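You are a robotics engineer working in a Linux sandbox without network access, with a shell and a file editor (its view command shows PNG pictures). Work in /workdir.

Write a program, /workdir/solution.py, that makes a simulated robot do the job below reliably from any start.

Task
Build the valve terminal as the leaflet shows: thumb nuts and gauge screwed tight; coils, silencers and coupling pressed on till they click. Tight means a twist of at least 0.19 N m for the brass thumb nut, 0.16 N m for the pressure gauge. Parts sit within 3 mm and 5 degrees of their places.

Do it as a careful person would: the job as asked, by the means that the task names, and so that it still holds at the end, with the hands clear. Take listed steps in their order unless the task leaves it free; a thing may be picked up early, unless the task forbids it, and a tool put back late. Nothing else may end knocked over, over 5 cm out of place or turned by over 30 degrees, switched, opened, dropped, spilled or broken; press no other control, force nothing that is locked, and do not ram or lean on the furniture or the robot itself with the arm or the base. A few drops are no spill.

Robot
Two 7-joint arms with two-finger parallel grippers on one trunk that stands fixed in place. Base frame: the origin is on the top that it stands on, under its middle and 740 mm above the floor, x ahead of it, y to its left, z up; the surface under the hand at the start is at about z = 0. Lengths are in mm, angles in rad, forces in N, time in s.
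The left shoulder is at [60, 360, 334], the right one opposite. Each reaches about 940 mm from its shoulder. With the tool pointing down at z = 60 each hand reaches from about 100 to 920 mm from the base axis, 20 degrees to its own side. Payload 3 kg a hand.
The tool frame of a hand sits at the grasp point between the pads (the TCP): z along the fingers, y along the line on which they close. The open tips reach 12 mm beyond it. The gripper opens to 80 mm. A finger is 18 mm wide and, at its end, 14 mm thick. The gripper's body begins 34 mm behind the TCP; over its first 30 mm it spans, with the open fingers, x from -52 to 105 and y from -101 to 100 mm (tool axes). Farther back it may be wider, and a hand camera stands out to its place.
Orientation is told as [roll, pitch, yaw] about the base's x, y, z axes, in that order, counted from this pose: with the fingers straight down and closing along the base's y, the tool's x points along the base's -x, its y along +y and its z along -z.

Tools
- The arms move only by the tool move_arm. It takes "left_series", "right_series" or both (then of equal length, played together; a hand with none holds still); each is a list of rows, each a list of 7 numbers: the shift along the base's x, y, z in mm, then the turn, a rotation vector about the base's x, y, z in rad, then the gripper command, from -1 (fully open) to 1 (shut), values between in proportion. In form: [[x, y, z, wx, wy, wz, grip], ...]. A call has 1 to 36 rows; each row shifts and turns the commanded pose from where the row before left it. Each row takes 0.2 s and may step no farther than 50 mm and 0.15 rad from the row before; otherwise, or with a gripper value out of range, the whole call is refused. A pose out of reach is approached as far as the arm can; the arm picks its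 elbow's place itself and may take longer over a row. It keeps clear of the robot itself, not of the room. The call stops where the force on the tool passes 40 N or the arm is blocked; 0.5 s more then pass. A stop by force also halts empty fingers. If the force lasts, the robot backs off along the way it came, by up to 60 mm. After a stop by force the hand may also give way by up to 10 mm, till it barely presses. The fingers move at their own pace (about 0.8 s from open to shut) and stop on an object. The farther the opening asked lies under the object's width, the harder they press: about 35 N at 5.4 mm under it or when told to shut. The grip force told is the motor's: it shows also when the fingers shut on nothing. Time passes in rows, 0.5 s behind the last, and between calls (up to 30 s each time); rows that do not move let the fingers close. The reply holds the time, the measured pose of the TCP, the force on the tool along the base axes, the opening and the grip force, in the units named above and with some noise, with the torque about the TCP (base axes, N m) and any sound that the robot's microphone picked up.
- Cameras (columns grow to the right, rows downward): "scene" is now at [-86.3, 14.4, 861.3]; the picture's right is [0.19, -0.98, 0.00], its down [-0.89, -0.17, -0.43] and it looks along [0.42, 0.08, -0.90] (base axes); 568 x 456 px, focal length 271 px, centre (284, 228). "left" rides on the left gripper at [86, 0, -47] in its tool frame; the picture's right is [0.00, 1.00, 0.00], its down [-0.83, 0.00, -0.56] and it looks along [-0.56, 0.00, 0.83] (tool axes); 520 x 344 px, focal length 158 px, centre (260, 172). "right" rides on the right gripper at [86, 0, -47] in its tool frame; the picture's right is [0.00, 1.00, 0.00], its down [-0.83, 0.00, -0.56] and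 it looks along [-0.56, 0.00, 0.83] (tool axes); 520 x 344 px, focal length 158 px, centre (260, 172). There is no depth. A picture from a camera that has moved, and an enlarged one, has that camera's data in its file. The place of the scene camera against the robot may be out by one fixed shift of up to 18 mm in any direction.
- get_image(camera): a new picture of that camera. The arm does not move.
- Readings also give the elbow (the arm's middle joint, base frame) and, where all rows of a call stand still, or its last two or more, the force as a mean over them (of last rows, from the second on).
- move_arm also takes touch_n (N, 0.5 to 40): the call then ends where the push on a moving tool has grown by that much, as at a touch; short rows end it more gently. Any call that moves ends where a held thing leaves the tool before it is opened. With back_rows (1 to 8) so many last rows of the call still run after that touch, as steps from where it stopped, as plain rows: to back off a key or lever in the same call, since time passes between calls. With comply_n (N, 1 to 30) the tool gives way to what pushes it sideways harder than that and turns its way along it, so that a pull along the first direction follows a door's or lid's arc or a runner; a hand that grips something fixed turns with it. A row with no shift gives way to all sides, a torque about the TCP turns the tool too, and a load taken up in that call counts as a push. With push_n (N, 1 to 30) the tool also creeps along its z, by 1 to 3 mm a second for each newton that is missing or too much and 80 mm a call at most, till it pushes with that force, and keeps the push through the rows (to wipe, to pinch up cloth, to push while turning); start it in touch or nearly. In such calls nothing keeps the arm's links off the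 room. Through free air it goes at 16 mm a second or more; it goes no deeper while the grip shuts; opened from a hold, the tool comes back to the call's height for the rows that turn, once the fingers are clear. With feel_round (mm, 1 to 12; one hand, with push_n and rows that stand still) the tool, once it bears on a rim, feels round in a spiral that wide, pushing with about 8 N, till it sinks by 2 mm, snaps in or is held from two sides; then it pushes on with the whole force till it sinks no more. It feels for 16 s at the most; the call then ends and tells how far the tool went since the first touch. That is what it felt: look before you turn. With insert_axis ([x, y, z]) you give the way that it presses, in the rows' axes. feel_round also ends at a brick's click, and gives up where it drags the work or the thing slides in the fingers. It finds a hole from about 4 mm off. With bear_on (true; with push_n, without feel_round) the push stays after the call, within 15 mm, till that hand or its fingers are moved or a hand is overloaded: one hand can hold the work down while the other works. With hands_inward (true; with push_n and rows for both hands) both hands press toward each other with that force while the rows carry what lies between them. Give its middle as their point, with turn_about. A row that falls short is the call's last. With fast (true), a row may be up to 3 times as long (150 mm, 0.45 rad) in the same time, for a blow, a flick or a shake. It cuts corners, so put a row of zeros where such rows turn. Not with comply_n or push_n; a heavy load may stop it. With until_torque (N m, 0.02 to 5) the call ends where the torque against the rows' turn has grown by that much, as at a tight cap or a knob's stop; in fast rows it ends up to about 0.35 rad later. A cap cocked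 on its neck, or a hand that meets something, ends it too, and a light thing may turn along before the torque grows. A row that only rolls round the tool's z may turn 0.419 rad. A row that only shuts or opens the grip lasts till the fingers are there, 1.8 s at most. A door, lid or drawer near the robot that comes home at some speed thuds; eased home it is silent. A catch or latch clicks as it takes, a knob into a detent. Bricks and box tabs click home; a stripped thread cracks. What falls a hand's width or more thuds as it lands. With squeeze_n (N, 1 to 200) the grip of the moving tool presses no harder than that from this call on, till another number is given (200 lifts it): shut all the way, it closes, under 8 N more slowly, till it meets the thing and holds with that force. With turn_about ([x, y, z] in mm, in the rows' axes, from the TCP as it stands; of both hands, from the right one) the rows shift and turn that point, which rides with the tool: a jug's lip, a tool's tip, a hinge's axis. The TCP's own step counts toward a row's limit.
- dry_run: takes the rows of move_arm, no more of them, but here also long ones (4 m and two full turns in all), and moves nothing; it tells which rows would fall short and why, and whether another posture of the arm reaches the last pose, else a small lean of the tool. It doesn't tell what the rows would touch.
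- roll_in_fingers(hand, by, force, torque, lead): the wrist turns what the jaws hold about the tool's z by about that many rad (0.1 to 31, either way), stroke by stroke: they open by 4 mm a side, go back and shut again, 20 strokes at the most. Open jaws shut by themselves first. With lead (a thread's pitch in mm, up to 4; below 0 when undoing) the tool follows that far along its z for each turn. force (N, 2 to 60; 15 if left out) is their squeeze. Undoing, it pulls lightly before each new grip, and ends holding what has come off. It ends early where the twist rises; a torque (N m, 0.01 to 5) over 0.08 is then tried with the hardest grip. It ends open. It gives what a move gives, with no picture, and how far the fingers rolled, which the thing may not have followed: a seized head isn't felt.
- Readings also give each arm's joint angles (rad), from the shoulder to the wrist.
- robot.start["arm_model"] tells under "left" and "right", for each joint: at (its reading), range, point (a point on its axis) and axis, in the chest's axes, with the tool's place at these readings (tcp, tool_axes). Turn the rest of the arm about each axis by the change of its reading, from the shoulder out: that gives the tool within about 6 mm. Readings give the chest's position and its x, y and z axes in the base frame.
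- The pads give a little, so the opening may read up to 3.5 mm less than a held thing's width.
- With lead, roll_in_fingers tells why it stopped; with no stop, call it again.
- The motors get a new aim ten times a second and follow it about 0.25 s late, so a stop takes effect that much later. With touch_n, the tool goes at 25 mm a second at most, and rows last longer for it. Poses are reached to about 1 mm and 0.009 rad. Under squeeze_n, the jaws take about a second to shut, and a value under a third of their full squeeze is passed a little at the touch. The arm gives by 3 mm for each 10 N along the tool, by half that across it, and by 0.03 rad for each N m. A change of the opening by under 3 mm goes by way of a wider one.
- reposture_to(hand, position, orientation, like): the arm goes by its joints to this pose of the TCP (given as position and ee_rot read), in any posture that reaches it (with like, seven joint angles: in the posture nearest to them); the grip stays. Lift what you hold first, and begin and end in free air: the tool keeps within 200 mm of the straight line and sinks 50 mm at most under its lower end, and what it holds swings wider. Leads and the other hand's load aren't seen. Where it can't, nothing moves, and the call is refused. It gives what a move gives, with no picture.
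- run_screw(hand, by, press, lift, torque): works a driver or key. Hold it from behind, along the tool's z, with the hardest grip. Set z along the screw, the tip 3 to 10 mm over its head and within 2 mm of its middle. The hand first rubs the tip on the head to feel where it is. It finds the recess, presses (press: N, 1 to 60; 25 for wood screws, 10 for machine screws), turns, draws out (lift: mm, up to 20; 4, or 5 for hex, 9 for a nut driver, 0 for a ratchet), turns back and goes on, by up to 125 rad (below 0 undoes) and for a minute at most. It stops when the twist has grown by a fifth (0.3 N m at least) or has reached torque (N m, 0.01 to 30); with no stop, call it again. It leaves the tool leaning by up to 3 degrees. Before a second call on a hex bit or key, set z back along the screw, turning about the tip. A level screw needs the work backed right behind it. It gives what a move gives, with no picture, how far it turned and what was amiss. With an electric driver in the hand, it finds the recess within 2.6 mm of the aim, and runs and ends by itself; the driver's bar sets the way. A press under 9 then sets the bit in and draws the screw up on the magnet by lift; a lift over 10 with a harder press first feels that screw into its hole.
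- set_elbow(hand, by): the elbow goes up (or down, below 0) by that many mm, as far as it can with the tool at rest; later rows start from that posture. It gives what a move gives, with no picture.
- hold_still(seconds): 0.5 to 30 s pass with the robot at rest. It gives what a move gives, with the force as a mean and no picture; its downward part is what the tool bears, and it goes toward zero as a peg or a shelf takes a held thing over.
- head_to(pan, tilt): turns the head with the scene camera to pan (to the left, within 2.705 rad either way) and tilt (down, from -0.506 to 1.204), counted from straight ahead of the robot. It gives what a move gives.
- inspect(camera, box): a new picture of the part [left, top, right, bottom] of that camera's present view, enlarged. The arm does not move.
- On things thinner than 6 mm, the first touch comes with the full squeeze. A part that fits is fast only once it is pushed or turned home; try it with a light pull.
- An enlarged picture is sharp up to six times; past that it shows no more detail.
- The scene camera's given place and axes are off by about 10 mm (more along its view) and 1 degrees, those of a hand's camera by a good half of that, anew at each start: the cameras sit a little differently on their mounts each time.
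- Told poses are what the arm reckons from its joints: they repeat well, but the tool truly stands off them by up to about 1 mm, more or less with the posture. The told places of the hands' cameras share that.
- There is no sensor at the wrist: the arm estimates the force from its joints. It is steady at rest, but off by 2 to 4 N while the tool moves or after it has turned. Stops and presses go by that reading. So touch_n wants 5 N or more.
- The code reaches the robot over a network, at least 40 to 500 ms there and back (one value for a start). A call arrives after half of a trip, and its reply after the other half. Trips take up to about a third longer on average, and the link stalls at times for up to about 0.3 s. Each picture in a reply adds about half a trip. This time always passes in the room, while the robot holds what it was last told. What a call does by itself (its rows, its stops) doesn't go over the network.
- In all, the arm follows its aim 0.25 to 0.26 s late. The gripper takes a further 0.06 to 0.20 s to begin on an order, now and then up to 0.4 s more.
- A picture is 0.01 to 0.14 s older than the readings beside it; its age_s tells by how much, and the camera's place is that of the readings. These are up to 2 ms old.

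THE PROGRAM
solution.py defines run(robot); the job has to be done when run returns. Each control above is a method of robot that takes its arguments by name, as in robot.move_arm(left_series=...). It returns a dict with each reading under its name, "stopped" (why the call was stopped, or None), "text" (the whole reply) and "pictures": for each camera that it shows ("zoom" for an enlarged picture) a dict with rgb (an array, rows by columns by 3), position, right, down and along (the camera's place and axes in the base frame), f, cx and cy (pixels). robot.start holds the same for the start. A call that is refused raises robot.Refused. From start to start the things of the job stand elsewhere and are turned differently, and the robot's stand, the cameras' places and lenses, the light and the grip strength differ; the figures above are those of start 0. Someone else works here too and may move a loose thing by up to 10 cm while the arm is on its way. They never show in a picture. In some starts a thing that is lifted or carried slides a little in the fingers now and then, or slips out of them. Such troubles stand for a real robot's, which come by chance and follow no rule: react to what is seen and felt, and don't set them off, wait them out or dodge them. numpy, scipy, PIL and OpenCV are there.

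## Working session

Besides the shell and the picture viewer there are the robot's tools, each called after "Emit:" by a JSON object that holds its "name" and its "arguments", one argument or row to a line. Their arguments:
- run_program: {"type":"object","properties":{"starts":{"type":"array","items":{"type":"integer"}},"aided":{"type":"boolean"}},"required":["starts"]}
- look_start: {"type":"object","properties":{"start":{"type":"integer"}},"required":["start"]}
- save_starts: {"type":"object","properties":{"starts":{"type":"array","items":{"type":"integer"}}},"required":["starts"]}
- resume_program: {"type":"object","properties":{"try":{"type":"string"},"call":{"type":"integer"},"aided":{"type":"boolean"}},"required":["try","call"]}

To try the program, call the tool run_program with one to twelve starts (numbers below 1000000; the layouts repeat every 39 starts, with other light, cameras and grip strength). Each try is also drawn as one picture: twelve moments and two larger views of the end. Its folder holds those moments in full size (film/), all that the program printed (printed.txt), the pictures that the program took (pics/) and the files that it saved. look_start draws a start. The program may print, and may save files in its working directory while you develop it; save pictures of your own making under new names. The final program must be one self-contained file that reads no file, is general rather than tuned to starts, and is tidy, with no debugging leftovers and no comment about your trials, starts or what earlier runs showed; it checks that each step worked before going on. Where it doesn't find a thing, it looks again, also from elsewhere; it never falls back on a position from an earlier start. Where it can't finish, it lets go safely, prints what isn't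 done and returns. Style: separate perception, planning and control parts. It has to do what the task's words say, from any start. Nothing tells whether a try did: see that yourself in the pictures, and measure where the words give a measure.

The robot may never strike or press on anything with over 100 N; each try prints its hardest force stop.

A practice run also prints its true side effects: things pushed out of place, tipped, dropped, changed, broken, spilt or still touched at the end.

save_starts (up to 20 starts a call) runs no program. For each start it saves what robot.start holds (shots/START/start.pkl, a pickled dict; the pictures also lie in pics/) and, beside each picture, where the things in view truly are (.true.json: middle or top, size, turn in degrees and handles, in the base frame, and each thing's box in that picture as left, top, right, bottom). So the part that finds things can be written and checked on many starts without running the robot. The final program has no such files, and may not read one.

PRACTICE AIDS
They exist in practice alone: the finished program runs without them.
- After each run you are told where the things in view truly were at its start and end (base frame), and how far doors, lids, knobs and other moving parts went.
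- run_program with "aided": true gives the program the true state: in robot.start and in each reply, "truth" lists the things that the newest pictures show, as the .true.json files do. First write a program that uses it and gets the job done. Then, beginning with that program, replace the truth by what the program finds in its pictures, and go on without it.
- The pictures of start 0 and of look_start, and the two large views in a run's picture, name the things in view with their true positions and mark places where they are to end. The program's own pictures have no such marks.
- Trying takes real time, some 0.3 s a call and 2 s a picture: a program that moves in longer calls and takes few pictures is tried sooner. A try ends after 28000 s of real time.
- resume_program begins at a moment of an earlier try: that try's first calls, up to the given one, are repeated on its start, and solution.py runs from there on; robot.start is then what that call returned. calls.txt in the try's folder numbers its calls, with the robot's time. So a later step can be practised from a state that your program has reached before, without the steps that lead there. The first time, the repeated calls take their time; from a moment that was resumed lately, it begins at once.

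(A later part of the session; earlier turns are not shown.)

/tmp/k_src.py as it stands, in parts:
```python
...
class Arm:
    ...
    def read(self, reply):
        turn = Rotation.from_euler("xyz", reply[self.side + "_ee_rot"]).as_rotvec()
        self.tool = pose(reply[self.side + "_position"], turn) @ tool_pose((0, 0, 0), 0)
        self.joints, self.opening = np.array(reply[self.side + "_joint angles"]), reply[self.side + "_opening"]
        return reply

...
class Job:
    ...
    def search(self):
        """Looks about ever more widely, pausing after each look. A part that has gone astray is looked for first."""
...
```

```bash
cd /workdir && sed -n 410,552p src/c_perception.py; sed -n 55,165p src/b_things.py
```

```text
    return best_first(tries)[0][1]


ON_LEVEL = (5, 5, 0.1, 0.002, 0.002, 0.2)  # the leeway of a thing that rests on a known level


def best_fit(views, readings, others, least):
    """Of some readings of a thing, the one whose edges agree best with the views, refined. None if none does well."""
    fits = [fit_pose(views, reading, ON_LEVEL, others) for reading in readings]
    best = best_first([(fit.match + 0.6 * reading.match, fit) for fit, reading in zip(fits, readings)])[0][1]
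    return best if best.match > least else None


def fit_resting(views, thing, others):
    """Refines the pose of a thing that rests on a level, and makes sure which way up it stands."""
    kind, fit = thing.kind, fit_pose(views, thing, ON_LEVEL, others)
    if kind not in UNDERSIDES or abs(thing.pose[2, 2]) < 0.9:
        return fit
    turned = Thing(kind, thing.pose @ moved(pose(), turn=UPSIDE_DOWN, about=kind.middle))
    upright, over = sorted((fit, fit_pose(views, turned, ON_LEVEL, others, reach=6.0)), key=Thing.tilt)
    marks = fit_pose(views, Thing(UNDERSIDES[kind], over.pose), np.divide(ON_LEVEL, 50), others, reach=1.2)
    return over if marks.match > 0.3 and over.match > upright.match - 0.1 else upright


def fit_load(views, tool, load):
    """Where a held thing sits in the tool's frame. Since it was last seen, it may have slid down or swivelled."""
    expected, kind = tool @ load.pose, load.kind
    freedom = dict(axes=spin(bearing(tool[:3, 1]))[:3, :3],
                   pivot=np.clip(carried(inv(load.pose), (0, 0, 4)), kind.corners.min(0), kind.corners.max(0)))
    firm = fit_pose(views, Thing(kind, expected), (0.12, 0.35, 0.1, 0.002, 0.001, 0.004), reach=2.5, **freedom)
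    tries = [(firm.match + 0.12, firm)]
    for drop in (1, 3, 5, 7, 9) if firm.match < 0.75 else ():
        slid = fit_pose(views, Thing(kind, raised(expected, -drop)), (0.12, 0.025, 0.5, 0.012, 0.001, 0.004), **freedom)
        tries.append((slid.match - drop / 100, slid))
    best = best_first(tries)[0][1]
    return Thing(kind, inv(tool) @ best.pose, best.match)


def fit_seated(views, thing, others):
    """A part as the views show it on its seat, or above it on its thread. None if they do not show it there."""
    part = thing.kind
    leeway = (0.4, 0.4, 3 if part.thread else 0.4, 0.005, 0.005, 0.02)
    fits = [fit_pose(views, Thing(part, raised(thing.pose, height)), leeway, others, reach=3.0)
            for height in range(0, part.thread + 1, 3)]
    best = max(fits, key=lambda fit: fit.match)
    shift = best.pose[:3, 3] - thing.pose[:3, 3]
    return best if best.match > 0.45 and norm(shift[:2]) < 2.5 and shift[2] < part.thread + 2 else None


class Bench:
    """What is known of the bench: the manifold, the parts seated on it, and all that lies or stands round it."""

    def __init__(self, frames):
        self.frames = frames  # the manifold's pose as each arm has measured it, the nearer arm's first
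        self.frame = next(iter(frames.values()))
        self.fixed, self.keep_out, self.seated, self.loose = [], [Thing(SURROUNDINGS, self.frame)], [], []
        area = surface(WORK_AREA, 25)
        self.spots = carried(self.frame, area[area[:, 2] == 0])
        self.fix(Thing(MANIFOLD, self.frame))

    def fix(self, thing):
        """Notes a thing that stays where it is. No part is looked for under it."""
        self.fixed.append(thing)
        self.spots = self.spots[KDTree(thing.points()[:, :2]).query(self.spots[:, :2])[0] > 15]
        self.seen = np.zeros(len(self.spots), bool)

    def things(self):
        return self.fixed + self.keep_out + self.seated + self.loose

    def seat(self, step, side):
        return self.frames[side] @ step.seat

    def on_seat(self, step):
        return self.seated[step.number] if step.number < len(self.seated) else None

    def built(self):
        return self.fixed + self.seated

    def in_view(self, ground, points):
        return ground.shows(points) & ~hidden(points, ground.eye, self.built())

    def has_room_for(self, thing):
        inside = gaps([WORK_AREA], carried(inv(self.frame), [thing.middle * (1, 1, 0)]))[0] <= 0
        return inside and distance(thing.middle, self.built()) > 0

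    def take_stock(self, views, points):
        """Renews what is known round the points: first checks the known parts, then looks for others.

        Gives the things that were found there. One that was clearly seen before is kept in mind if it is missed once.
        """
        ground = Ground(views, points.min(0), points.max(0))
        foreign = [thing for thing in self.loose if thing.kind not in PARTS and thing.match > 0.7]
        for thing in self.built() + foreign:
            ground.explain(thing, 8 if thing.kind is LEAFLET else 3.5)

        def shown(thing):
            return self.in_view(ground, thing.points()[::5]).mean()

        def judge(readings):
            return best_fit(views, readings, self.built(), 0.5) if readings[0].kind in PARTS else readings[0]

        found = []
        for thing in sorted(self.loose, key=lambda thing: -thing.match):
            if thing.kind in PARTS and shown(thing) > 0.6:
                again = ground.polish(thing, 0.06 * bool(thing.kind.period))[1]
                if again.match > 0.15 and norm(again.middle - thing.middle) < 10:
                    again = best_fit(views, [again, Thing(thing.kind, thing.pose, again.match)], self.built(), 0.65)
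                    if again:
                        found.append(again)
                        ground.explain(again)
        found += [thing for thing in ground.recognise((*PARTS, HOLDER, CAP), self.floors, judge)
                  if shown(thing) > 0.6 and self.has_room_for(thing)]
        shading = self.built() + [thing for thing in found + self.loose if thing.kind is not CLUTTER]
        found = [thing for thing in found if thing.kind is not CLUTTER or distance(thing.middle, shading) > 16]
        kept = []
        for thing in self.loose:
            missed = thing not in foreign and shown(thing) > 0.9
            thing.match -= 0.5 * missed
            if thing.match >= 0 and not any(norm(other.middle - thing.middle) < 20 for other in found
                                            if other.kind is thing.kind or (missed and other.match > thing.match)):
                kept.append(thing)
        self.loose = found + kept
        self.seen |= self.in_view(ground, self.spots) & self.in_view(ground, self.spots + (0, 0, 40))
        for thing in found:
            rail = Thing(RAIL, moved(self.frame, (thing.middle - self.frame[:3, 3]) * (1, 1, 0)))
            if thing.kind is PLATE and abs(thing.pose[2, 3] - RAIL_TOP) < 1 and all(
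                    norm(rail.middle - other.middle) > 15 for other in self.keep_out):
                self.keep_out.append(rail)
        return found

    def floors(self, kind, point, slack):
        """The heights at which a thing within some slack of a point may rest: on a level, or loosely on its seat."""
        floors = [RAIL_TOP, 0] if kind is PLATE else [0]
        for thing in self.fixed[:1] + [thing for thing in self.seated if thing.kind.period]:
            body = thing.kind.solids[0]
            top = carried(thing.pose, body.middle + body.half)[2]
            if gaps([body], carried(inv(thing.pose), [(*point[:2], top)]))[0] < 5 + slack * top / 40:
                floors.append(round(top))
        for step in STEPS:
            near = norm((self.frame @ step.seat)[:2, 3] - point[:2]) < 15 + slack
            if step.part is kind and near and not self.on_seat(step):
                floors.append(step.seat[2, 3] + kind.thread + 5 * kind.clicks)
        return list(dict.fromkeys(floors))
        excess = min((self.tilt() - Thing(self.kind, rest).tilt() for rest in self.kind.rests), key=abs)
        frame = moved(self.pose, turn=excess * unit(np.cross(self.pose[:3, 2], (0, 0, 1))), about=self.middle)
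        return Thing(self.kind, raised(frame, -carried(frame, self.kind.points)[:, 2].min()))


def distance(points, things):
    """The least distance between some points and some things."""
    return min((gaps(thing.kind.solids, carried(inv(thing.pose), np.atleast_2d(points))).min() for thing in things),
               default=np.inf)


LYING, ON_LEFT, ON_RIGHT, UPSIDE_DOWN = (0, PI / 2, 0), (PI / 2, 0, 0), (-PI / 2, 0, 0), (0, PI, 0)

PLATE = Part("seal plate",
             [box((-28, 28), (-12, 12), (0, 4), GREEN)]
             + [disc(radius, 4, ANY, (x, 0)) for x, radius in ((-17, 4), (-8, 2.5), (0, 2.5), (8, 2.5), (17, 4))],
             PI, (), widths={0: 56, 1: 24}, zone=(0, 4), holds=((0, 9.5), (0, 13.2)), entry=12)
VALVE = Part("solenoid valve",
             [box((-28, 28), (-12, 12), (0, 28)), box((-28.03, -27.97), (-9, 9), (5, 23), DARK)]
             + [box((-23, 23), (y - 0.03, y + 0.03), (6.7, 22.5), BLUE) for y in (-12, 12)]
             + [box((-14, 14), (y - 0.06, y + 0.06), (9.6, 19.5), ANY) for y in (-12, 12)]
             + bevelled(4.3, (28, 51), YELLOW, 1.3, (14, 0)),
             2 * PI, (ON_LEFT, ON_RIGHT), widths={0: 56, 1: 24}, zone=(0, 28), holds=((0, 22), (0, 30)), entry=8)
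BLOCK = Part("blanking block",
             [box((-28, 28), (-12, 12), (0, 28), RED)] + [disc(4, 0, ANY, (x, 0)) for x in (-17, 17)],
             PI, (ON_LEFT, UPSIDE_DOWN), widths={0: 56, 1: 24}, zone=(0, 28), holds=((0, 22), (0, 30)), entry=8)
BAR = Part("clamp bar",
           [box((-120, 120), (-8, 8), (0, 8), BLUE)] + [disc(4, 8, ANY, (x, 0)) for x in (-108, 108)],
           PI, (), widths={1: 16}, zone=(0, 8), holds=[(x, 13.5) for x in (28, 60, -28, 95, -60, -95)], entry=20)
NUT = Part("thumb nut",
           [cylinder(7, (0, 5), YELLOW), *bevelled(12.35, (5, 15), YELLOW, 0.6), disc(3.2, 15, ANY), disc(3.2, 0, ANY)],
           0, (UPSIDE_DOWN, LYING), widths={1: 24.5}, zone=(5, 15), holds=((0, 15.5),), entry=12, thread=6)
COIL = Part("valve coil",
            bevelled(12.3, (0, 22), DARK, 0.8) + bevelled(8, (22, 26.3), YELLOW, 0.7),
            0, (LYING, UPSIDE_DOWN), widths={1: 24.6}, zone=(0, 22), holds=((0, 18), (0, 23)), entry=23, clicks=True)
GAUGE = Part("pressure gauge",
             [cylinder(4.7, (0, 18), YELLOW), *bevelled(18, (18, 33), DARK, 1), disc(16, 33, PALE)],
             0, ((0, 0.93, 0), LYING, UPSIDE_DOWN), widths={1: 36}, zone=(18, 33), holds=((0, 36),), entry=7, thread=3)
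COUPLING = Part("hose coupling",
                [cylinder(4.7, (0, 12)), cylinder(8.5, (12, 28), DARK), cylinder(7, (28, 31.5), BLUE),
                 cylinder(8.5, (31.5, 34), BLUE), disc(4, 34, ANY)],
                0, (LYING, UPSIDE_DOWN), widths={1: 17}, zone=(12, 34), holds=((0, 28), (0, 33)), entry=12, clicks=True)
SILENCER = Part("silencer",
                [cylinder(4.7, (0, 12), DARK), cylinder(9, (12, 17), DARK), *bevelled(8, (17, 45), PALE, 1)],
                0, (LYING,), widths={1: 16}, zone=(21, 45), holds=((0, 41),), entry=12, clicks=True)
PARTS = (PLATE, VALVE, BLOCK, BAR, NUT, COIL, GAUGE, COUPLING, SILENCER)
# The parts that look much the same upside down, each with a model whose edges all show only then.
UNDERSIDES = {NUT: Kind("hub of a nut", NUT.solids[:1], 0), BLOCK: BLOCK}

WORK_AREA = box((-400, 380), (-560, 555), (0, 60))  # in the manifold's frame
STATIONS, STUDS, PORTS, MANIFOLD_TOP, RAIL_TOP = (66, 22, -22, -66), (108, -108), (90, 30, -30, -90), 28, 10
MANIFOLD = Kind("manifold",
                [box((-92, 36), (-124, 124), (0, 28))]
                + [box((x - 9, x + 9), (-140, 140), (0, 5)) for x in (-78, 20)]
                + [cylinder(3, (28, 40), at=(x, y)) for x in (-17, 17) for y in STATIONS]
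                + [cylinder(3, (28, 80), at=(-16, y)) for y in STUDS]
                + [disc(3, 28, DARK, (x, y)) for x in (-8, 0, 8) for y in STATIONS]
                + [disc(6, 28, ANY, (-68, y)) for y in PORTS], 2 * PI, spacing=7)

# Things that are not part of the terminal: they are told from the parts and kept clear of.
HOLDER = Kind("holder", [box((-100, 100), (-18, 18), (0, 15), DARK)], PI, spacing=7)
CAP = Kind("cylinder cap", [cylinder(20, (0, 14), BLUE), disc(5, 14, ANY)], 0)
RAIL = Kind("rail under a plate", [box((-14, 14), (-38, 38), (0, RAIL_TOP))], PI)
SURROUNDINGS = Kind("wall and boards of the neighbouring benches",
                    [box((420, 421), (-900, 900), (0, 600)), box((170, 420), (545, 1100), (0, 275)),
                     box((170, 420), (-1200, -650), (0, 275))], 2 * PI, spacing=20)
UNSEEN = Kind("whatever may stand on the benches", [box((250, 900), (-1200, 1200), (0, 280))], 2 * PI, spacing=20)
CLUTTER = Kind("unknown thing", [cylinder(9, (0, 25), ANY)], 0)
LEAFLET = Kind("leaflet",
               [box((0, 297), (-212, 212), (-25, 0), ANY), box((50, 59.5), (-154.5, -51.5), (-0.03, 0.03), BLUE)]
               + [box(xs, ys, (-0.03, 0.03), RED) for xs, ys in (((59.5, 78.5), (-121.5, -108.5)),
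                                                                 ((66, 73), (79, 89)), ((51, 60), (83, 95)))]
               + [disc(6.7, 0, YELLOW, (54.5, y)) for y in (-45, -161)]
               + [disc(4.6, 0, YELLOW, at) for at in ((60, 55), (81.5, 141), (70.5, -68), (70.5, -91), (70.5, -138.5))],
               2 * PI, ((0, -1.082, 0),), spacing=14)

# The leaflet's steps in their order: each part and its seat in the manifold's frame.
Step = namedtuple("Step", "number part seat")
STEPS = [Step(number, *step) for number, step in enumerate(
    [(PLATE, pose((0, y, 28))) for y in STATIONS]
    + [(part, pose((0, y, 32))) for part, y in zip((VALVE, VALVE, BLOCK, VALVE), STATIONS)]
    + [(BAR, pose((-16, 0, 60), (0, 0, PI / 2)))]
    + [(NUT, pose((-16, y, 68))) for y in STUDS]
    + [(COIL, pose((14, STATIONS[k], 60))) for k in (0, 1, 3)]
    + [(GAUGE, pose((-68, PORTS[2], 21))), (COUPLING, pose((-68, PORTS[1], 16)))]
    + [(SILENCER, pose((-68, PORTS[k], 16))) for k in (0, 3)])]
TIGHT = {NUT: 0.19, GAUGE: 0.16}
GIVE = {NUT: 0.5, GAUGE: 0.06}  # how far a part may have to be screwed on after it has met its seat
THREAD_PITCH = 1.0

# The gripper in its tool frame.
TIP = 12.0
HAND_BODY = [box((-23, 23), (-101, 101), (-100, -34)), box((-52, 0), (-16, 16), (-100, -45)),
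             box((0, 85), (-17, 17), (-90, -62)), box((66, 94), (-13.5, 13.5), (-71, -46.5)),
             box((85, 110), (-13.5, 13.5), (-90, -62)), cylinder(48, (-260, -100))]
HAND_POINTS = np.vstack([surface(solid, 25) for solid in HAND_BODY])


def fingers(opening):
    inner = opening / 2
    return [box((-width, width), (side * inner, side * (inner + thickness)), zs)
            for side in (-1, 1) for width, thickness, zs in ((9, 14, (-8, TIP)), (10, 20, (-20, -8)),
                                                             (11, 27, (-36, -20)))]


def finger_corners(opening):
    return np.vstack([solid.middle + CORNERS * solid.half for solid in fingers(opening)])


OPEN_FINGERS = finger_corners(80)
GRIPPER_POINTS = np.vstack([surface(solid, 35) for solid in HAND_BODY[:-1]] + [finger_corners(40)[1::2]])
```

```bash
cd /workdir && cat dev/v.py; cat dev/g.py; grep -h "^fit_load" runs/04[0-5]*/out.txt runs/03[5-9]*/out.txt | sed -E 's/.*-> ([a-z]+)\(.* m([0-9.]+)\).*/\1 \2/' | awk '{b=int($2*10); c[$1" "b]++} END{for(k in c) print k, c[k]}' | sort -k1,1 -k2,2n | awk '{a[$1]=a[$1]" "$2":"$3} END{for(k in a) print k, a[k]}'; grep -h "^plan: clamp" runs/04[0-5]*/out.txt runs/03[5-9]*/out.txt | wc -l;  grep -H "^fit_load: bar" runs/04[0-5]*/out.txt runs/03[5-9]*/out.txt | sed -E 's/runs.//; s/.out.txt:fit_load://' | cut -c1-150
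```

```text
# v.py RUN n:name ... -> m.png of the views in the dumps
from g import *
from u import grid, show
ims=[]
for a in sys.argv[2:]:
    n,name=a.split(':'); d=dump(sys.argv[1],n,name)
    def find(x):
        if isinstance(x,View): return [x]
        if isinstance(x,(list,tuple)): return [v for y in x for v in find(y)]
        return []
    for v in find(d):
        im=np.array(v._args[0]['rgb']).astype(np.uint8).copy(); cv2.putText(im,n,(3,16),0,.6,(255,0,0),2); ims.append(im)
show(grid(ims,min(3,len(ims))))
import sys,glob,time
_s=''.join(open(f).read().rstrip('\n')+'\n\n\n' for f in sorted(glob.glob('/workdir/src/[a-f]_*.py')))+open('/workdir/dev/foot.py').read()
open('/tmp/g_src.py','w').write(_s)
exec(compile(_s,'/tmp/g_src.py','exec'))
def state(run,n):
    global Step
    keep=Step
    if int(run[:3])<32: Step=namedtuple("Step","part seat")
    try: return _state(run,n)
    finally: Step=keep
def _state(run,n):
    j=Job.__new__(Job); j.__dict__.update(_restore(f'/workdir/runs/{run}/state_{n}.pkl',None)); return j
def dump(run,n,name): return _restore(f'/workdir/runs/{run}/d_{n}_{name}.pkl',None)
__all__=[k for k in dict(globals()) if not k.startswith('__')]
gauge  2:1 3:4 4:8 5:8 6:19 7:7 8:1 9:1 10:1
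nut  3:2 4:2 5:8 6:11 7:19 8:14 9:48 10:14
block  2:1 3:1 4:3 5:5 6:11 7:14 8:14 9:16 10:6
plate  2:5 3:7 4:10 5:14 6:30 7:34 8:39 9:78
coupling  2:1 3:2 4:1 5:7 6:9 7:14 8:5 9:5 10:1
silencer  2:10 3:5 4:4 5:5 6:5 7:11 8:34 9:28
valve  4:2 5:1 6:6 7:21 8:39 9:104 10:1
coil  1:3 2:3 3:4 4:5 5:8 6:9 7:16 8:40 9:51 10:5
bar  0:1 5:5 6:9 7:11 8:20 9:11
105
042_start118 bar(-94.8,-0.0,13.2 y180.0 t180.0 m1.00) -> bar(-94.4,0.3,13.2 y179.8 t180.0 m0.91) TRUE-est [ 0.8 -0.8  0.3] y-90.0 t0 
042_start119 bar(-94.9,-0.0,13.3 y0.0 t180.0 m1.00) -> bar(-95.1,0.1,13.3 y-0.0 t180.0 m0.88) TRUE-est [-1.   0.6  0.5] y-90.0 t0 
042_start123 bar(-28.3,-0.0,13.7 y180.0 t180.0 m1.00) -> bar(-28.1,0.1,13.7 y179.9 t180.0 m0.83) TRUE-est [-0.2  0.   0.2] y135.0 t0 
042_start123 bar(-95.0,0.0,13.5 y-0.0 t180.0 m1.00) -> bar(-94.4,0.2,13.5 y-0.1 t180.0 m0.90) TRUE-est [-0.  -0.2 -0.8] y-90.0 t1 
042_start131 bar(-95.5,-0.0,13.4 y-0.0 t179.8 m1.00) -> bar(-95.4,0.2,13.4 y-0.2 t179.8 m0.83) TRUE-est [-0.2 -0.3  0. ] y-90.0 t3 
042_start172 bar(-94.6,-0.0,13.1 y-0.0 t180.0 m1.00) -> bar(-94.5,0.0,13.1 y0.0 t180.0 m0.58) TRUE-est [ 0.3 -0.8 -1.1] y90.0 t0 
042_start175 bar(-94.1,-0.0,13.3 y-180.0 t179.9 m1.00) -> bar(-94.2,-0.0,13.3 y-180.0 t179.9 m0.89) TRUE-est [-0.   1.2 -0.5] y-90.0 t3 
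042_start20 bar(-94.4,0.0,14.0 y-0.0 t179.9 m1.00) -> bar(-94.6,-0.4,14.0 y0.2 t179.9 m0.80) TRUE-est [-0.3  0.7 -1.2] y90.0 t0 
042_start201 bar(-28.6,-0.0,14.1 y-180.0 t179.9 m1.00) -> bar(-28.5,-0.1,14.2 y-180.0 t179.8 m0.84) TRUE-est [-2.   0.3  0.4] y135.0 t0 
042_start201 bar(-94.9,-0.0,13.3 y-180.0 t179.8 m1.00) -> bar(-94.9,0.1,13.4 y180.0 t179.8 m0.90) TRUE-est [ 0.1 -0.2  0.7] y90.0 t0 
042_start21 bar(-95.1,0.0,13.9 y-180.0 t179.9 m1.00) -> bar(-95.4,-0.6,13.9 y-179.7 t179.9 m0.91) TRUE-est [ 0.2 -1.   0.6] y90.0 t7 
042_start22 bar(-95.6,-0.0,14.3 y180.0 t179.7 m1.00) -> bar(-95.6,-0.0,15.4 y-180.0 t179.3 m0.73) TRUE-est [0.2 0.4 0.7] y-90.0 t0 
042_start23 bar(-95.2,0.0,13.1 y-0.0 t179.8 m1.00) -> bar(-95.0,0.7,16.1 y-0.4 t178.9 m0.63) TRUE-est [ 1.4  1.2 -1.5] y-90.0 t1 
042_start23 bar(-95.0,0.7,16.1 y-0.4 t178.9 m0.63) -> bar(-95.2,1.0,16.1 y-0.6 t178.9 m0.74) TRUE-est [ 0.9  0.7 -1.7] y-91.0 t0 
042_start252 bar(-95.5,0.0,14.0 y180.0 t179.7 m1.00) -> bar(-95.8,-0.3,14.0 y-179.8 t179.7 m0.79) TRUE-est [0.2 0.2 0.1] y-90.0 t0 
043_start160 bar(-95.3,-0.0,13.4 y-180.0 t180.0 m1.00) -> bar(-95.7,-0.0,13.4 y180.0 t180.0 m0.78) TRUE-est [-0.2 -0.6  0.2] y90.0 t0 
043_start211 bar(-95.5,0.0,13.2 y-0.0 t180.0 m1.00) -> bar(-95.5,0.4,13.2 y-0.2 t180.0 m0.96) TRUE-est [-0.6 -1.   0.2] y91.0 t0 
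043_start24 bar(-94.7,0.0,13.6 y-180.0 t179.9 m1.00) -> bar(-94.3,-0.6,13.6 y-179.7 t179.9 m0.90) TRUE-est [ 0.5 -0.8  0.1] y-90.0 t0 
043_start25 bar(3.8,0.0,15.2 y-180.0 t162.7 m1.00) -> bar(3.8,0.0,15.2 y-179.9 t162.7 m0.60) TRUE-est [-0.7  0.6 -1.6] y90.0 t0 
043_start25 bar(-95.4,-0.0,13.3 y-180.0 t180.0 m1.00) -> bar(-95.6,0.1,13.3 y179.9 t180.0 m0.86) TRUE-est [-0.5 -0.5 -4.2] y90.0 t3 
043_start26 bar(-94.8,0.0,13.8 y180.0 t179.8 m1.00) -> bar(-95.2,0.0,13.8 y180.0 t179.8 m0.58) TRUE-est [-0.7 -0.4 -0.2] y89.0 t0 
043_start27 bar(-95.5,0.0,13.6 y180.0 t179.9 m1.00) -> bar(-96.0,-0.2,13.7 y-179.9 t179.9 m0.91) TRUE-est [-0.7  1.   0.4] y-90.0 t0 
043_start28 bar(-95.6,-0.0,13.2 y-0.0 t180.0 m1.00) -> bar(-95.4,0.4,13.2 y-0.2 t180.0 m0.78) TRUE-est [ 0.3 -1.2  0. ] y90.0 t0 
043_start54 bar(-95.2,-0.0,13.5 y180.0 t180.0 m1.00) -> bar(-95.2,0.2,13.5 y179.9 t180.0 m0.62) TRUE-est [-0.1  1.3 -5.8] y-89.0 t4 
045_start160 bar(-94.9,0.0,13.8 y-180.0 t179.8 m1.00) -> bar(-95.3,-0.2,13.8 y-179.9 t179.8 m0.84) TRUE-est [-0.3 -0.4 -0.5] y90.0 t0 
045_start27 bar(-94.7,0.0,13.9 y-180.0 t179.7 m1.00) -> bar(-94.7,-0.0,13.9 y-180.0 t179.7 m0.05) TRUE-est [  5.9   1.7 -14.4] y-87.0 t9 
045_start45 bar(-28.1,-0.0,14.0 y-180.0 t180.0 m1.00) -> bar(-28.0,-0.1,14.1 y-179.9 t180.0 m0.85) TRUE-est [ 0.1 -0.2 -0.3] y135.0 t1 
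045_start45 bar(-95.1,0.0,13.9 y-0.0 t179.9 m1.00) -> bar(-94.6,-0.5,13.9 y0.2 t179.9 m0.79) TRUE-est [0.8 0.9 1.1] y-90.0 t0 
045_start66 bar(-94.3,-0.0,13.2 y180.0 t179.9 m1.00) -> bar(-94.6,1.0,13.2 y179.5 t179.9 m0.82) TRUE-est [-1.  -0.8  1. ] y-90.0 t0 
045_start83 bar(-94.8,-0.0,13.2 y-180.0 t180.0 m1.00) -> bar(-95.2,-0.7,13.2 y-179.6 t179.9 m0.77) TRUE-est [ 0.8 -0.5  0.9] y-91.0 t0 
045_start91 bar(-95.7,0.0,14.3 y-180.0 t179.8 m1.00) -> bar(-95.6,-0.1,14.8 y-180.0 t179.2 m0.78) TRUE-est [ 0.   0.3 -7.2] y-90.0 t5 
045_start93 bar(-94.9,0.0,13.6 y-180.0 t179.9 m1.00) -> bar(-95.1,-0.6,13.7 y-179.7 t180.0 m0.81) TRUE-est [0.6 0.3 0.6] y-90.0 t0 
036_start40 bar(-94.2,0.0,13.6 y-180.0 t179.7 m1.00) -> bar(-94.3,0.3,13.6 y179.8 t179.7 m0.58) TRUE-est [-0.7  1.3  0.3] y90.0 t0 
036_start42 bar(-7.9,0.0,14.6 y-1.1 t145.5 m1.00) -> bar(-7.8,0.0,15.1 y-0.9 t147.9 m0.63) TRUE-est [-2.3  2.9  0.6] y-46.0 t0 
036_start42 bar(-27.9,0.0,13.3 y180.0 t179.9 m1.00) -> bar(-27.7,0.0,13.3 y179.9 t179.9 m0.95) TRUE-est [-0.6  0.8  1.1] y-90.0 t0 
036_start45 bar(-28.0,0.0,13.2 y-180.0 t179.8 m1.00) -> bar(-27.9,-0.0,13.2 y-179.9 t179.9 m0.89) TRUE-est [-0.1  0.2  0.3] y135.0 t0 
036_start45 bar(-94.4,0.0,13.7 y0.0 t179.7 m1.00) -> bar(-94.6,-0.4,13.4 y0.2 t179.8 m0.83) TRUE-est [ 0.3 -1.  -0. ] y90.0 t0 
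036_start49 bar(-95.3,0.0,13.7 y-180.0 t179.9 m1.00) -> bar(-94.7,-0.3,18.2 y-179.9 t177.1 m0.81) TRUE-est [-0.1 -1.4  0.1] y90.0 t5 
036_start49 bar(-94.7,-0.3,18.2 y-179.9 t177.1 m0.81) -> bar(-95.0,-0.5,18.4 y-179.8 t176.9 m0.94) TRUE-est [ 0.1 -0.9  0.3] y90.0 t0 
036_start51 bar(-95.2,0.0,14.1 y-0.0 t179.6 m1.00) -> bar(-95.3,-0.1,14.5 y0.0 t179.4 m0.64) TRUE-est [ 1.1 -1.1  1.2] y-90.0 t0 
036_start53 bar(-94.8,0.0,13.1 y0.0 t179.9 m1.00) -> bar(-94.4,-0.6,13.4 y0.3 t179.8 m0.68) TRUE-est [-1.2  0.2 -0.1] y-90.0 t4 
036_start56 bar(-95.1,0.0,13.6 y180.0 t179.8 m1.00) -> bar(-94.7,-0.1,13.6 y-180.0 t179.8 m0.80) TRUE-est [-0.3  0.6 -0.4] y90.0 t0 
036_start82 bar(-95.4,0.0,13.2 y180.0 t179.9 m1.00) -> bar(-95.5,-0.9,13.1 y-179.5 t179.9 m0.80) TRUE-est [ 0.9 -0.7  0.2] y89.0 t0 
037_start43 bar(-95.1,0.0,13.5 y-180.0 t179.8 m1.00) -> bar(-94.6,0.6,13.5 y179.7 t179.8 m0.94) TRUE-est [-0.7  0.4 -0.3] y91.0 t0 
037_start44 bar(-94.4,-0.0,13.3 y-180.0 t180.0 m1.00) -> bar(-94.2,-0.6,15.8 y-179.7 t179.0 m0.64) TRUE-est [ 0.2 -0.6  2.4] y-90.0 t0 
037_start44 bar(-94.2,-0.6,15.8 y-179.7 t179.0 m0.64) -> bar(-94.5,-0.7,15.8 y-179.6 t179.0 m0.70) TRUE-est [ 0.2 -0.4  2.8] y-90.0 t1 
037_start46 bar(-95.5,0.0,12.7 y180.0 t179.8 m1.00) -> bar(-95.4,0.7,15.2 y179.6 t179.5 m0.57) TRUE-est [ 0.1 -0.1  1.7] y90.0 t0 
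037_start46 bar(-95.4,0.7,15.2 y179.6 t179.5 m0.57) -> bar(-95.4,0.8,15.2 y179.6 t179.5 m0.56) TRUE-est [0.7 0.7 2.5] y90.0 t1 
037_start47 bar(-95.5,0.0,14.2 y-180.0 t179.9 m1.00) -> bar(-95.6,-0.1,14.2 y-180.0 t179.9 m0.71) TRUE-est [-0.4 -0.9  0.9] y90.0 t0 
037_start48 bar(-94.7,0.0,13.1 y180.0 t179.9 m1.00) -> bar(-94.8,-0.3,13.1 y-179.8 t179.9 m0.69) TRUE-est [-0.5  0.8 -0. ] y-90.0 t1 
037_start49 bar(-94.9,-0.0,13.3 y180.0 t179.9 m1.00) -> bar(-95.3,-0.2,13.5 y-179.9 t179.8 m0.86) TRUE-est [-0.1  0.2  0.3] y90.0 t3 
037_start50 bar(-28.4,-0.0,13.3 y0.0 t180.0 m1.00) -> bar(-28.0,0.0,13.3 y-0.1 t180.0 m0.65) TRUE-est [-0.  -0.5 -0.4] y-90.0 t0 
037_start54 bar(-94.6,0.0,13.3 y-180.0 t179.9 m1.00) -> bar(-94.7,-0.2,14.3 y-179.9 t179.6 m0.89) TRUE-est [0.4 0.5 2.3] y-90.0 t1 
037_start58 bar(-95.4,0.0,14.1 y180.0 t179.7 m1.00) -> bar(-94.9,-0.1,14.2 y-180.0 t179.7 m0.93) TRUE-est [0.5 0.1 0.4] y-90.0 t3 
037_start88 bar(-95.1,-0.0,13.8 y-180.0 t179.9 m1.00) -> bar(-95.4,0.0,14.0 y180.0 t179.8 m0.82) TRUE-est [ 0.4 -1.6 -0.1] y90.0 t4 
037_start90 bar(-95.6,0.0,13.4 y-180.0 t179.8 m1.00) -> bar(-96.0,-0.6,13.4 y-179.7 t179.8 m0.83) TRUE-est [ 0.2 -0.8  0.2] y90.0 t0 
037_start92 bar(-95.1,0.0,13.7 y0.0 t179.8 m1.00) -> bar(-95.4,-0.2,13.8 y0.2 t179.8 m0.79) TRUE-est [0.3 0.6 0.6] y-91.0 t4 
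```

```bash
cd /workdir/dev && export OMP_NUM_THREADS=1 OPENBLAS_NUM_THREADS=1 && python v.py 045_start121 192:stock 198:stock 246:stock && cp m.png m1.png && python v.py 045_start27 406:load 413:seated 416:seated; ls ../runs/045_start27 | grep "d_4[01]"
```

```text
d_406_load.pkl
d_413_seated.pkl
d_416_seated.pkl
d_419_stock.pkl
```

View /workdir/dev/m1.png

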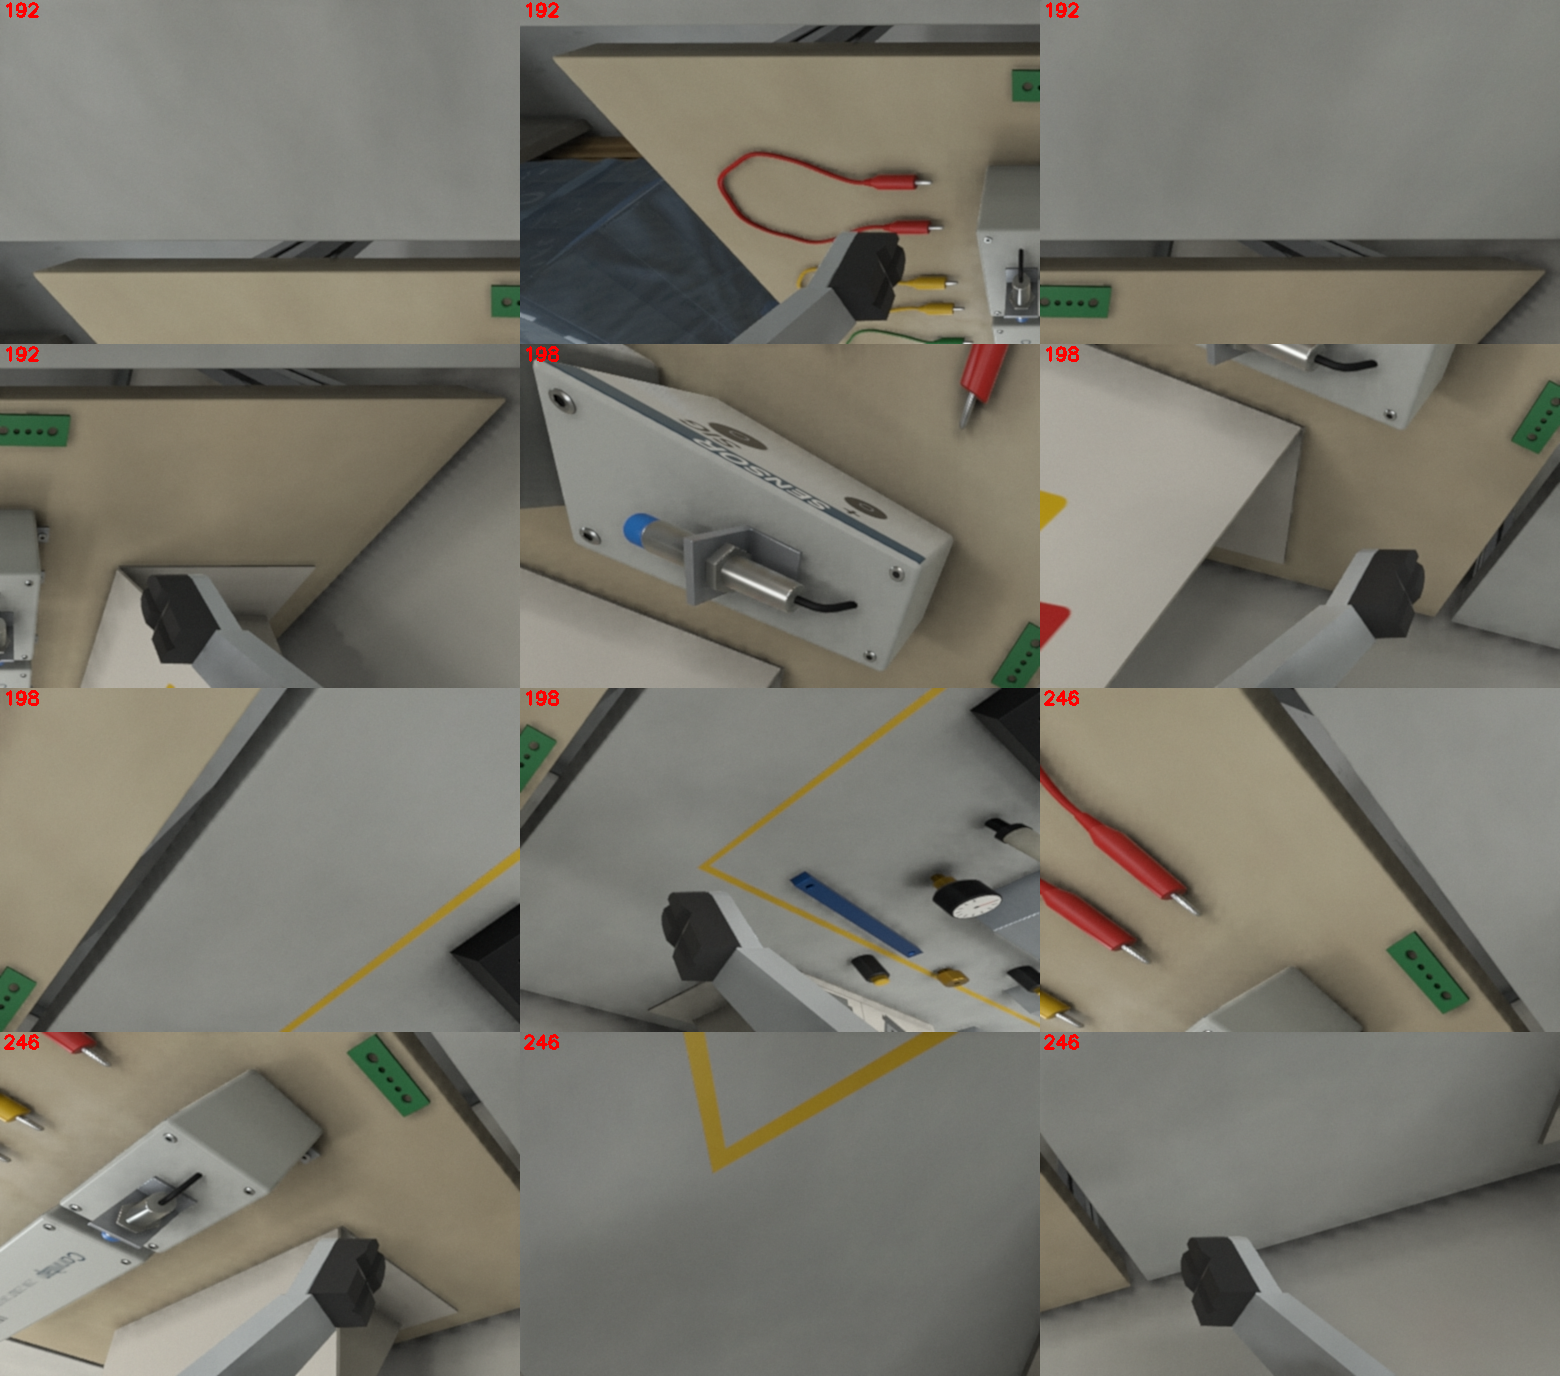

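View /workdir/dev/m.png

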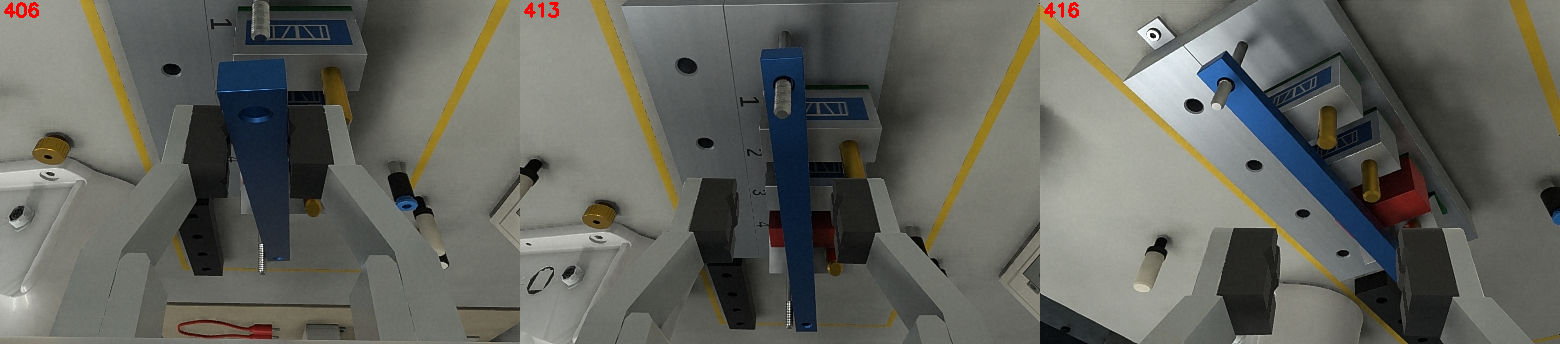

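```bash
cd /workdir && cat > dev/t90.py <<'E'
import glob,re
n=0;tot=0
for f in sorted(glob.glob('/workdir/runs/04[2-5]*/out.txt')+glob.glob('/workdir/runs/03[67]*/out.txt')):
    L=open(f).read().splitlines(); held=None; pts=[]
    for i,l in enumerate(L):
        if l.startswith('fit[fetch]'): held=l.split()[1].split('(')[0]; pts=[]; tot+=1
        elif held and l.startswith(('fit_seated','plan:','take_stock')):
            if pts and f.split('/')[3]>'04': n+=1; print(f.split('/')[3],held,' '.join('%d,%d,%d'%tuple(p) for p in pts)[:170])
            held=None
        elif held and 'reposture_to' in l and 'REFUSED' not in l:
            pts.append([float(x) for x in re.search(r"position': \[([^]]*)\]",l).group(1).split(',')])
print(n,tot)
for f in sorted(glob.glob('/workdir/runs/04[2-5]*/out.txt')+glob.glob('/workdir/runs/03[67]*/out.txt')):
    L=[l for l in open(f).read().splitlines() if l.startswith('fit_seated')]
    for a,b in zip(L,L[1:]):
        if '-> None' in a: print(f.split('/')[3],a.split()[1].split('(')[0],a.split('->')[1][:50],'|',b.split('->')[1][:90])
E
python dev/t90.py
```

```text
Traceback (most recent call last):
  File "/workdir/dev/t90.py", line 11, in <module>
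    pts.append([float(x) for x in re.search(r"position': \[([^]]*)\]",l).group(1).split(',')])
                                  ^^^^^^^^^^^^^^^^^^^^^^^^^^^^^^^^^^^^^^^^^^^^
AttributeError: 'NoneType' object has no attribute 'group'
```

```bash
cd /workdir && sed -i "s/elif held and 'reposture_to' in l/elif held and l.startswith('  #') and 'reposture_to' in l/" dev/t90.py && python dev/t90.py
```

```text
Traceback (most recent call last):
  File "/workdir/dev/t90.py", line 11, in <module>
    pts.append([float(x) for x in re.search(r"position': \[([^]]*)\]",l).group(1).split(',')])
                                  ^^^^^^^^^^^^^^^^^^^^^^^^^^^^^^^^^^^^^^^^^^^^
AttributeError: 'NoneType' object has no attribute 'group'
```

```bash
cd /workdir && grep -m2 reposture_to runs/045_start27/out.txt | cut -c1-200; sed -i "s/position': /position'?: /" dev/t90.py && python dev/t90.py
```

```text
  #2 t4 reposture_to {hand: right, position: [274.0, -727.49, 341.86], orientation: [-0.01, 0.0, -0.77], like: [-1.16, -0.38, 0.11, 2.44, 0.04, 1.08, -0.3]} [274.0, -727.7, 341.5] [-0.009, 0.0, -0.768
  #3 t6 reposture_to {hand: right, position: [19.29, -794.44, 333.84], orientation: [-0.01, 0.0, -1.54], like: [-1.88, -0.34, 0.2, 2.42, 0.07, 1.06, -0.18]} [19.3, -794.3, 334.2] [-0.009, 0.007, -1.53
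042_start119 coil 496,346,145 547,215,151 523,75,149 369,-66,125
042_start123 plate 382,61,286 418,-84,267 354,-222,126
042_start123 plate 409,-106,150 354,-266,123
042_start123 coil 480,21,140 507,-140,145 368,-265,124
042_start123 gauge 509,-693,158 598,-520,181 492,-275,142 286,-230,138
042_start123 coupling 285,-293,159 288,-208,157 282,-168,136
042_start131 plate 318,-70,97 370,-92,106 445,-83,184 354,-378,122
042_start131 plate 337,-227,126 363,-325,127 354,-423,123 359,-310,118 358,-236,132 349,-146,161 354,-423,118
042_start131 block 387,55,195 471,-175,111 468,-394,123 420,-547,209 353,-423,127
042_start131 valve 527,-590,213 458,-522,127 393,-491,107 354,-466,127
042_start131 bar 424,-608,144 393,-520,135 338,-496,117
042_start131 nut 304,-511,105 364,-489,108 404,-439,111 399,-326,114 338,-291,117
042_start131 gauge 446,-554,143 589,-420,176 550,-158,191 514,-39,137
042_start131 coil 417,-204,175 368,-378,125
042_start131 gauge 609,-205,212 511,-429,187 397,-465,152 287,-431,137
042_start131 coupling 502,-489,138 545,-498,157 571,-489,204 285,-370,130
042_start131 silencer 474,-255,128 446,-233,121 396,-229,117 286,-311,142
042_start131 silencer 140,-748,146 178,-737,139 212,-690,129 285,-491,143
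042_start172 block 341,85,194 480,-64,360 582,-245,335 604,-461,273 564,-488,117
042_start172 valve 519,-627,348 533,-558,155 562,-465,123
042_start172 gauge 204,-456,173 292,-395,187 328,-243,171 231,-80,131
042_start175 plate 412,-229,97 460,-433,161 354,-377,122
042_start175 plate 442,-40,273 398,-215,124 360,-283,104 332,-327,114 353,-421,122
042_start175 valve 511,-72,106 499,-132,136 498,-147,199 425,-271,113 353,-379,128
042_start175 block 622,-206,294 594,-310,304 548,-382,265 354,-421,127
042_start175 valve 466,2,242 548,-179,214 562,-369,216 513,-543,234 354,-466,127
042_start175 bar 381,-513,108 337,-494,117
042_start175 nut 275,-495,105 333,-545,107 384,-569,115 417,-571,123 407,-554,124 307,-585,127 343,-511,117
042_start175 coil 533,-441,230
042_start175 coil 457,-464,195 367,-378,125
042_start175 gauge 323,-618,140 327,-600,121 286,-431,137
042_start175 coupling 578,-477,211 607,-394,213 513,-406,173 285,-370,130
042_start175 silencer 52,-769,198 240,-745,146 428,-595,145 471,-474,156 465,-358,176 285,-310,143
042_start201 plate 378,62,290 415,-82,267 355,-221,125
042_start201 plate 408,-105,147 355,-266,123
042_start201 coil 475,8,147 506,-149,157 369,-265,125
042_start201 gauge 474,-517,188 572,-442,188 503,-226,156 288,-229,137
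042_start201 coupling 287,-294,158 290,-209,157 283,-168,135
042_start21 plate 321,-69,97 373,-93,109 446,-86,185 355,-378,122
042_start21 plate 365,-290,126 355,-465,120
042_start21 block 529,-193,190 463,-322,104 436,-412,181 354,-422,127
042_start21 valve 377,-473,116 416,-487,124 431,-509,131 403,-528,128 354,-466,126
042_start21 bar 439,-553,177 338,-494,117
042_start21 nut 538,-678,127 525,-475,115 339,-291,118
042_start21 nut 422,-470,124 440,-494,113 434,-496,110 398,-495,110 339,-507,117
042_start21 coil 453,-354,181 369,-377,125
042_start21 gauge 436,-654,169 482,-620,187 497,-515,220 288,-430,138
042_start21 coupling 445,-464,147 491,-13,127
042_start21 coupling 487,7,142 513,-68,126 512,-227,134 464,-317,137 383,-392,141 286,-369,129
042_start21 silencer 545,-585,191 547,-303,201 461,-204,187 359,-170,170 286,-309,143
042_start22 valve 534,288,126 518,21,140 355,-114,123
042_start23 nut 487,-354,129 543,-143,179 445,50,220 315,147,263 337,107,117
042_start23 silencer 452,-393,158 528,-364,213
042_start252 plate 426,316,106 457,250,112 455,189,116 354,79,113
042_start252 plate 405,561,108 248,822,212 501,621,324 557,354,484 574,256,310 499,144,167 355,33,114
043_start160 valve 401,174,113 445,86,110 445,-53,113 305,-165,124
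043_start211 plate 576,23,299 632,-159,456 575,-322,599 544,-492,147 566,-487,117
043_start211 plate 591,-507,230 606,-356,280 577,-199,300 497,-59,256 417,-75,167 364,-74,135 306,-71,114
043_start211 bar 475,-438,125 505,-554,183 510,-556,231 582,-412,323 600,-239,452 506,-72,226 289,45,115
043_start211 gauge 224,-449,127 319,-310,129 232,-79,130
043_start24 silencer 483,-341,142 396,-200,127 286,-238,143
043_start25 nut 421,-273,147 339,-207,117
043_start25 silencer 457,-90,212 442,-34,197 394,6,180 287,-9,143
043_start26 block 435,44,146 416,-154,157 354,-222,123
043_start26 nut 434,-379,117 439,-374,107 397,-354,104 337,-308,117
043_start26 gauge 507,-276,151 471,-181,160 402,-173,183 286,-230,138
043_start26 coupling 334,-614,147 443,-589,205 472,-472,236 435,-263,227 285,-170,131
043_start26 silencer 130,-747,200 177,-748,180 386,-689,198 464,-414,166 285,-289,144
043_start27 plate 365,30,187 374,3,180 379,-19,170 378,-55,142 357,-81,114 315,-103,99 254,-128,114
043_start27 plate 244,-31,117 300,-130,126
043_start27 plate 389,-84,125
043_start27 plate 326,154,135 329,12,121 254,-216,113
043_start27 valve -312,-173,114 -449,-378,174 -139,-841,171 462,-697,326 416,-541,123
043_start27 valve 484,-436,129 472,-387,124 428,-336,115 254,-216,123
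043_start27 bar 514,-424,253 507,-140,338 281,119,351 306,7,154 239,-55,115
043_start28 silencer 424,-322,118 474,-175,166 369,-28,242 287,-90,142
043_start54 plate 362,35,188 370,7,173 373,-17,157 361,-60,123 325,-97,101 266,-133,105 190,-166,147 254,-127,114
043_start54 plate 286,-12,116 264,-146,127 253,-171,113
043_start54 plate 318,153,135 323,14,120 254,-214,113
043_start54 valve 312,46,115 349,-83,170 254,-128,130
043_start54 block 423,87,239 626,-298,378 451,-729,522 513,-513,118
043_start54 block 578,-330,347 514,-188,548 529,-120,457 467,-146,227 254,-170,124
043_start54 bar 471,-708,184 555,-571,312 561,-389,427 487,-131,293 273,36,221 290,-21,154 238,-53,115
043_start54 gauge 400,-470,130 418,-318,110 242,-172,127 186,-178,136
043_start54 coupling 301,-460,205 409,-248,308 290,2,426 286,-95,234 289,-160,170 181,-118,146
043_start54 silencer 323,-351,185 326,-231,217 309,-86,212 283,85,187 185,-60,138
045_start121 plate 471,81,237 562,-202,337 396,-708,100
045_start160 plate 442,76,208 504,-172,301 552,-455,173 381,-723,98 561,-537,116
045_start160 plate 481,-403,316 437,-271,211 305,-166,119
045_start160 valve 374,53,150 304,-166,127
045_start27 plate 147,120,114 207,-65,136 210,-167,140 254,-171,115
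045_start27 plate 326,156,138 328,15,123 253,-216,113
045_start27 block -222,325,131 -280,634,229 277,865,266 544,349,414 523,224,176 420,56,133 512,164,120
045_start27 valve -63,-108,196 47,-44,273 108,54,280 164,-10,193 367,17,126
045_start27 bar 488,-463,271 514,-315,432 455,-212,181 295,-60,132 238,-55,116
045_start27 nut 507,-55,166 439,-136,137 349,-202,118 243,-253,120
045_start27 nut 401,4,117 388,-147,115 238,-258,116 312,-231,128 381,-186,151 440,-127,185 237,-259,116 327,-166,110 376,-67,131 361,51,184 364,4,227 365,63,115
045_start45 plate 329,53,211 429,-214,132 384,-460,163 381,-341,131 353,-265,120
045_start45 coil 474,22,137 500,-139,137 368,-266,125
045_start45 gauge 398,-713,204 564,-552,201 507,-277,155 286,-229,137
045_start45 coupling 285,-298,156 290,-213,155 281,-168,135
045_start66 plate 245,-29,117 302,-127,128 254,-169,114
045_start66 plate 328,155,132 332,12,118 256,-216,113
045_start66 block 216,194,285 379,87,418 511,-678,311 491,-565,118
045_start66 block 574,-435,248 593,-268,389 584,-265,315 522,-269,220 402,-208,139 256,-171,124
045_start66 valve -261,33,367 -263,281,531 68,234,624 266,-8,403 390,-7,124
045_start66 bar 459,-493,215 486,-337,193 412,-149,121 254,30,142 240,-55,115
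045_start66 nut 211,-194,97 227,-226,110 239,-244,115 239,-255,119
045_start66 gauge 448,-314,139 408,-232,125 283,-158,111 188,-179,137
045_start83 valve 512,422,230 481,533,348 387,635,483 503,275,284 304,21,132
045_start83 block 280,418,160 352,328,289 325,230,432 544,91,380 500,-261,286 555,-245,132
045_start83 silencer 463,-241,163 492,-368,103 506,-460,126 479,-484,166 422,-175,196 230,-92,137
045_start91 gauge 572,-554,223 471,-277,122 287,-131,130
045_start93 plate 287,9,138 413,-1,189 515,169,267 378,250,326 405,173,260 401,81,184 349,-21,121 255,-128,114
045_start93 plate 284,-11,113 265,-145,122 255,-171,113
045_start93 plate 317,150,135 321,10,121 254,-217,113
045_start93 block 279,129,130 259,142,161 433,43,219 531,-88,315 553,-215,428 551,-445,423 486,-517,118
045_start93 block 530,-496,138 564,-479,155 587,-464,169 606,-420,303 511,-52,323 411,-134,183 254,-172,122
045_start93 valve 418,-100,137 422,-138,134 395,-183,126 254,-216,132
045_start93 bar 520,-628,205 457,-659,311 507,-178,346 127,100,332 239,36,213 271,-25,138 239,-55,116
045_start93 gauge 387,-348,150 220,11,158 262,92,180 225,147,214 162,131,220 187,-18,148 186,-180,138
045_start93 coupling 255,-565,187 451,-509,316 554,-323,497 465,-197,300 342,-166,185 277,-181,155 181,-120,146
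045_start93 silencer 439,-472,128 497,-557,138 485,-565,142
123 964
042_start172 coil  None TRUE-est [-0.7 -0.5  0.8] y73.0 t0  |  coil(319.7,-115.4,60.1 y0.0 t0.1 m0.75) TRUE-est [-0.7 -0.5  0.8] y73.0 t0 
045_start27 bar  None TRUE-est [7.  0.6 5. ] y-87.0 t4  |  bar(239.0,-151.0,59.5 y89.2 t0.1 m0.79) TRUE-est [7.  0.6 5. ] y-87.0 t4 
```

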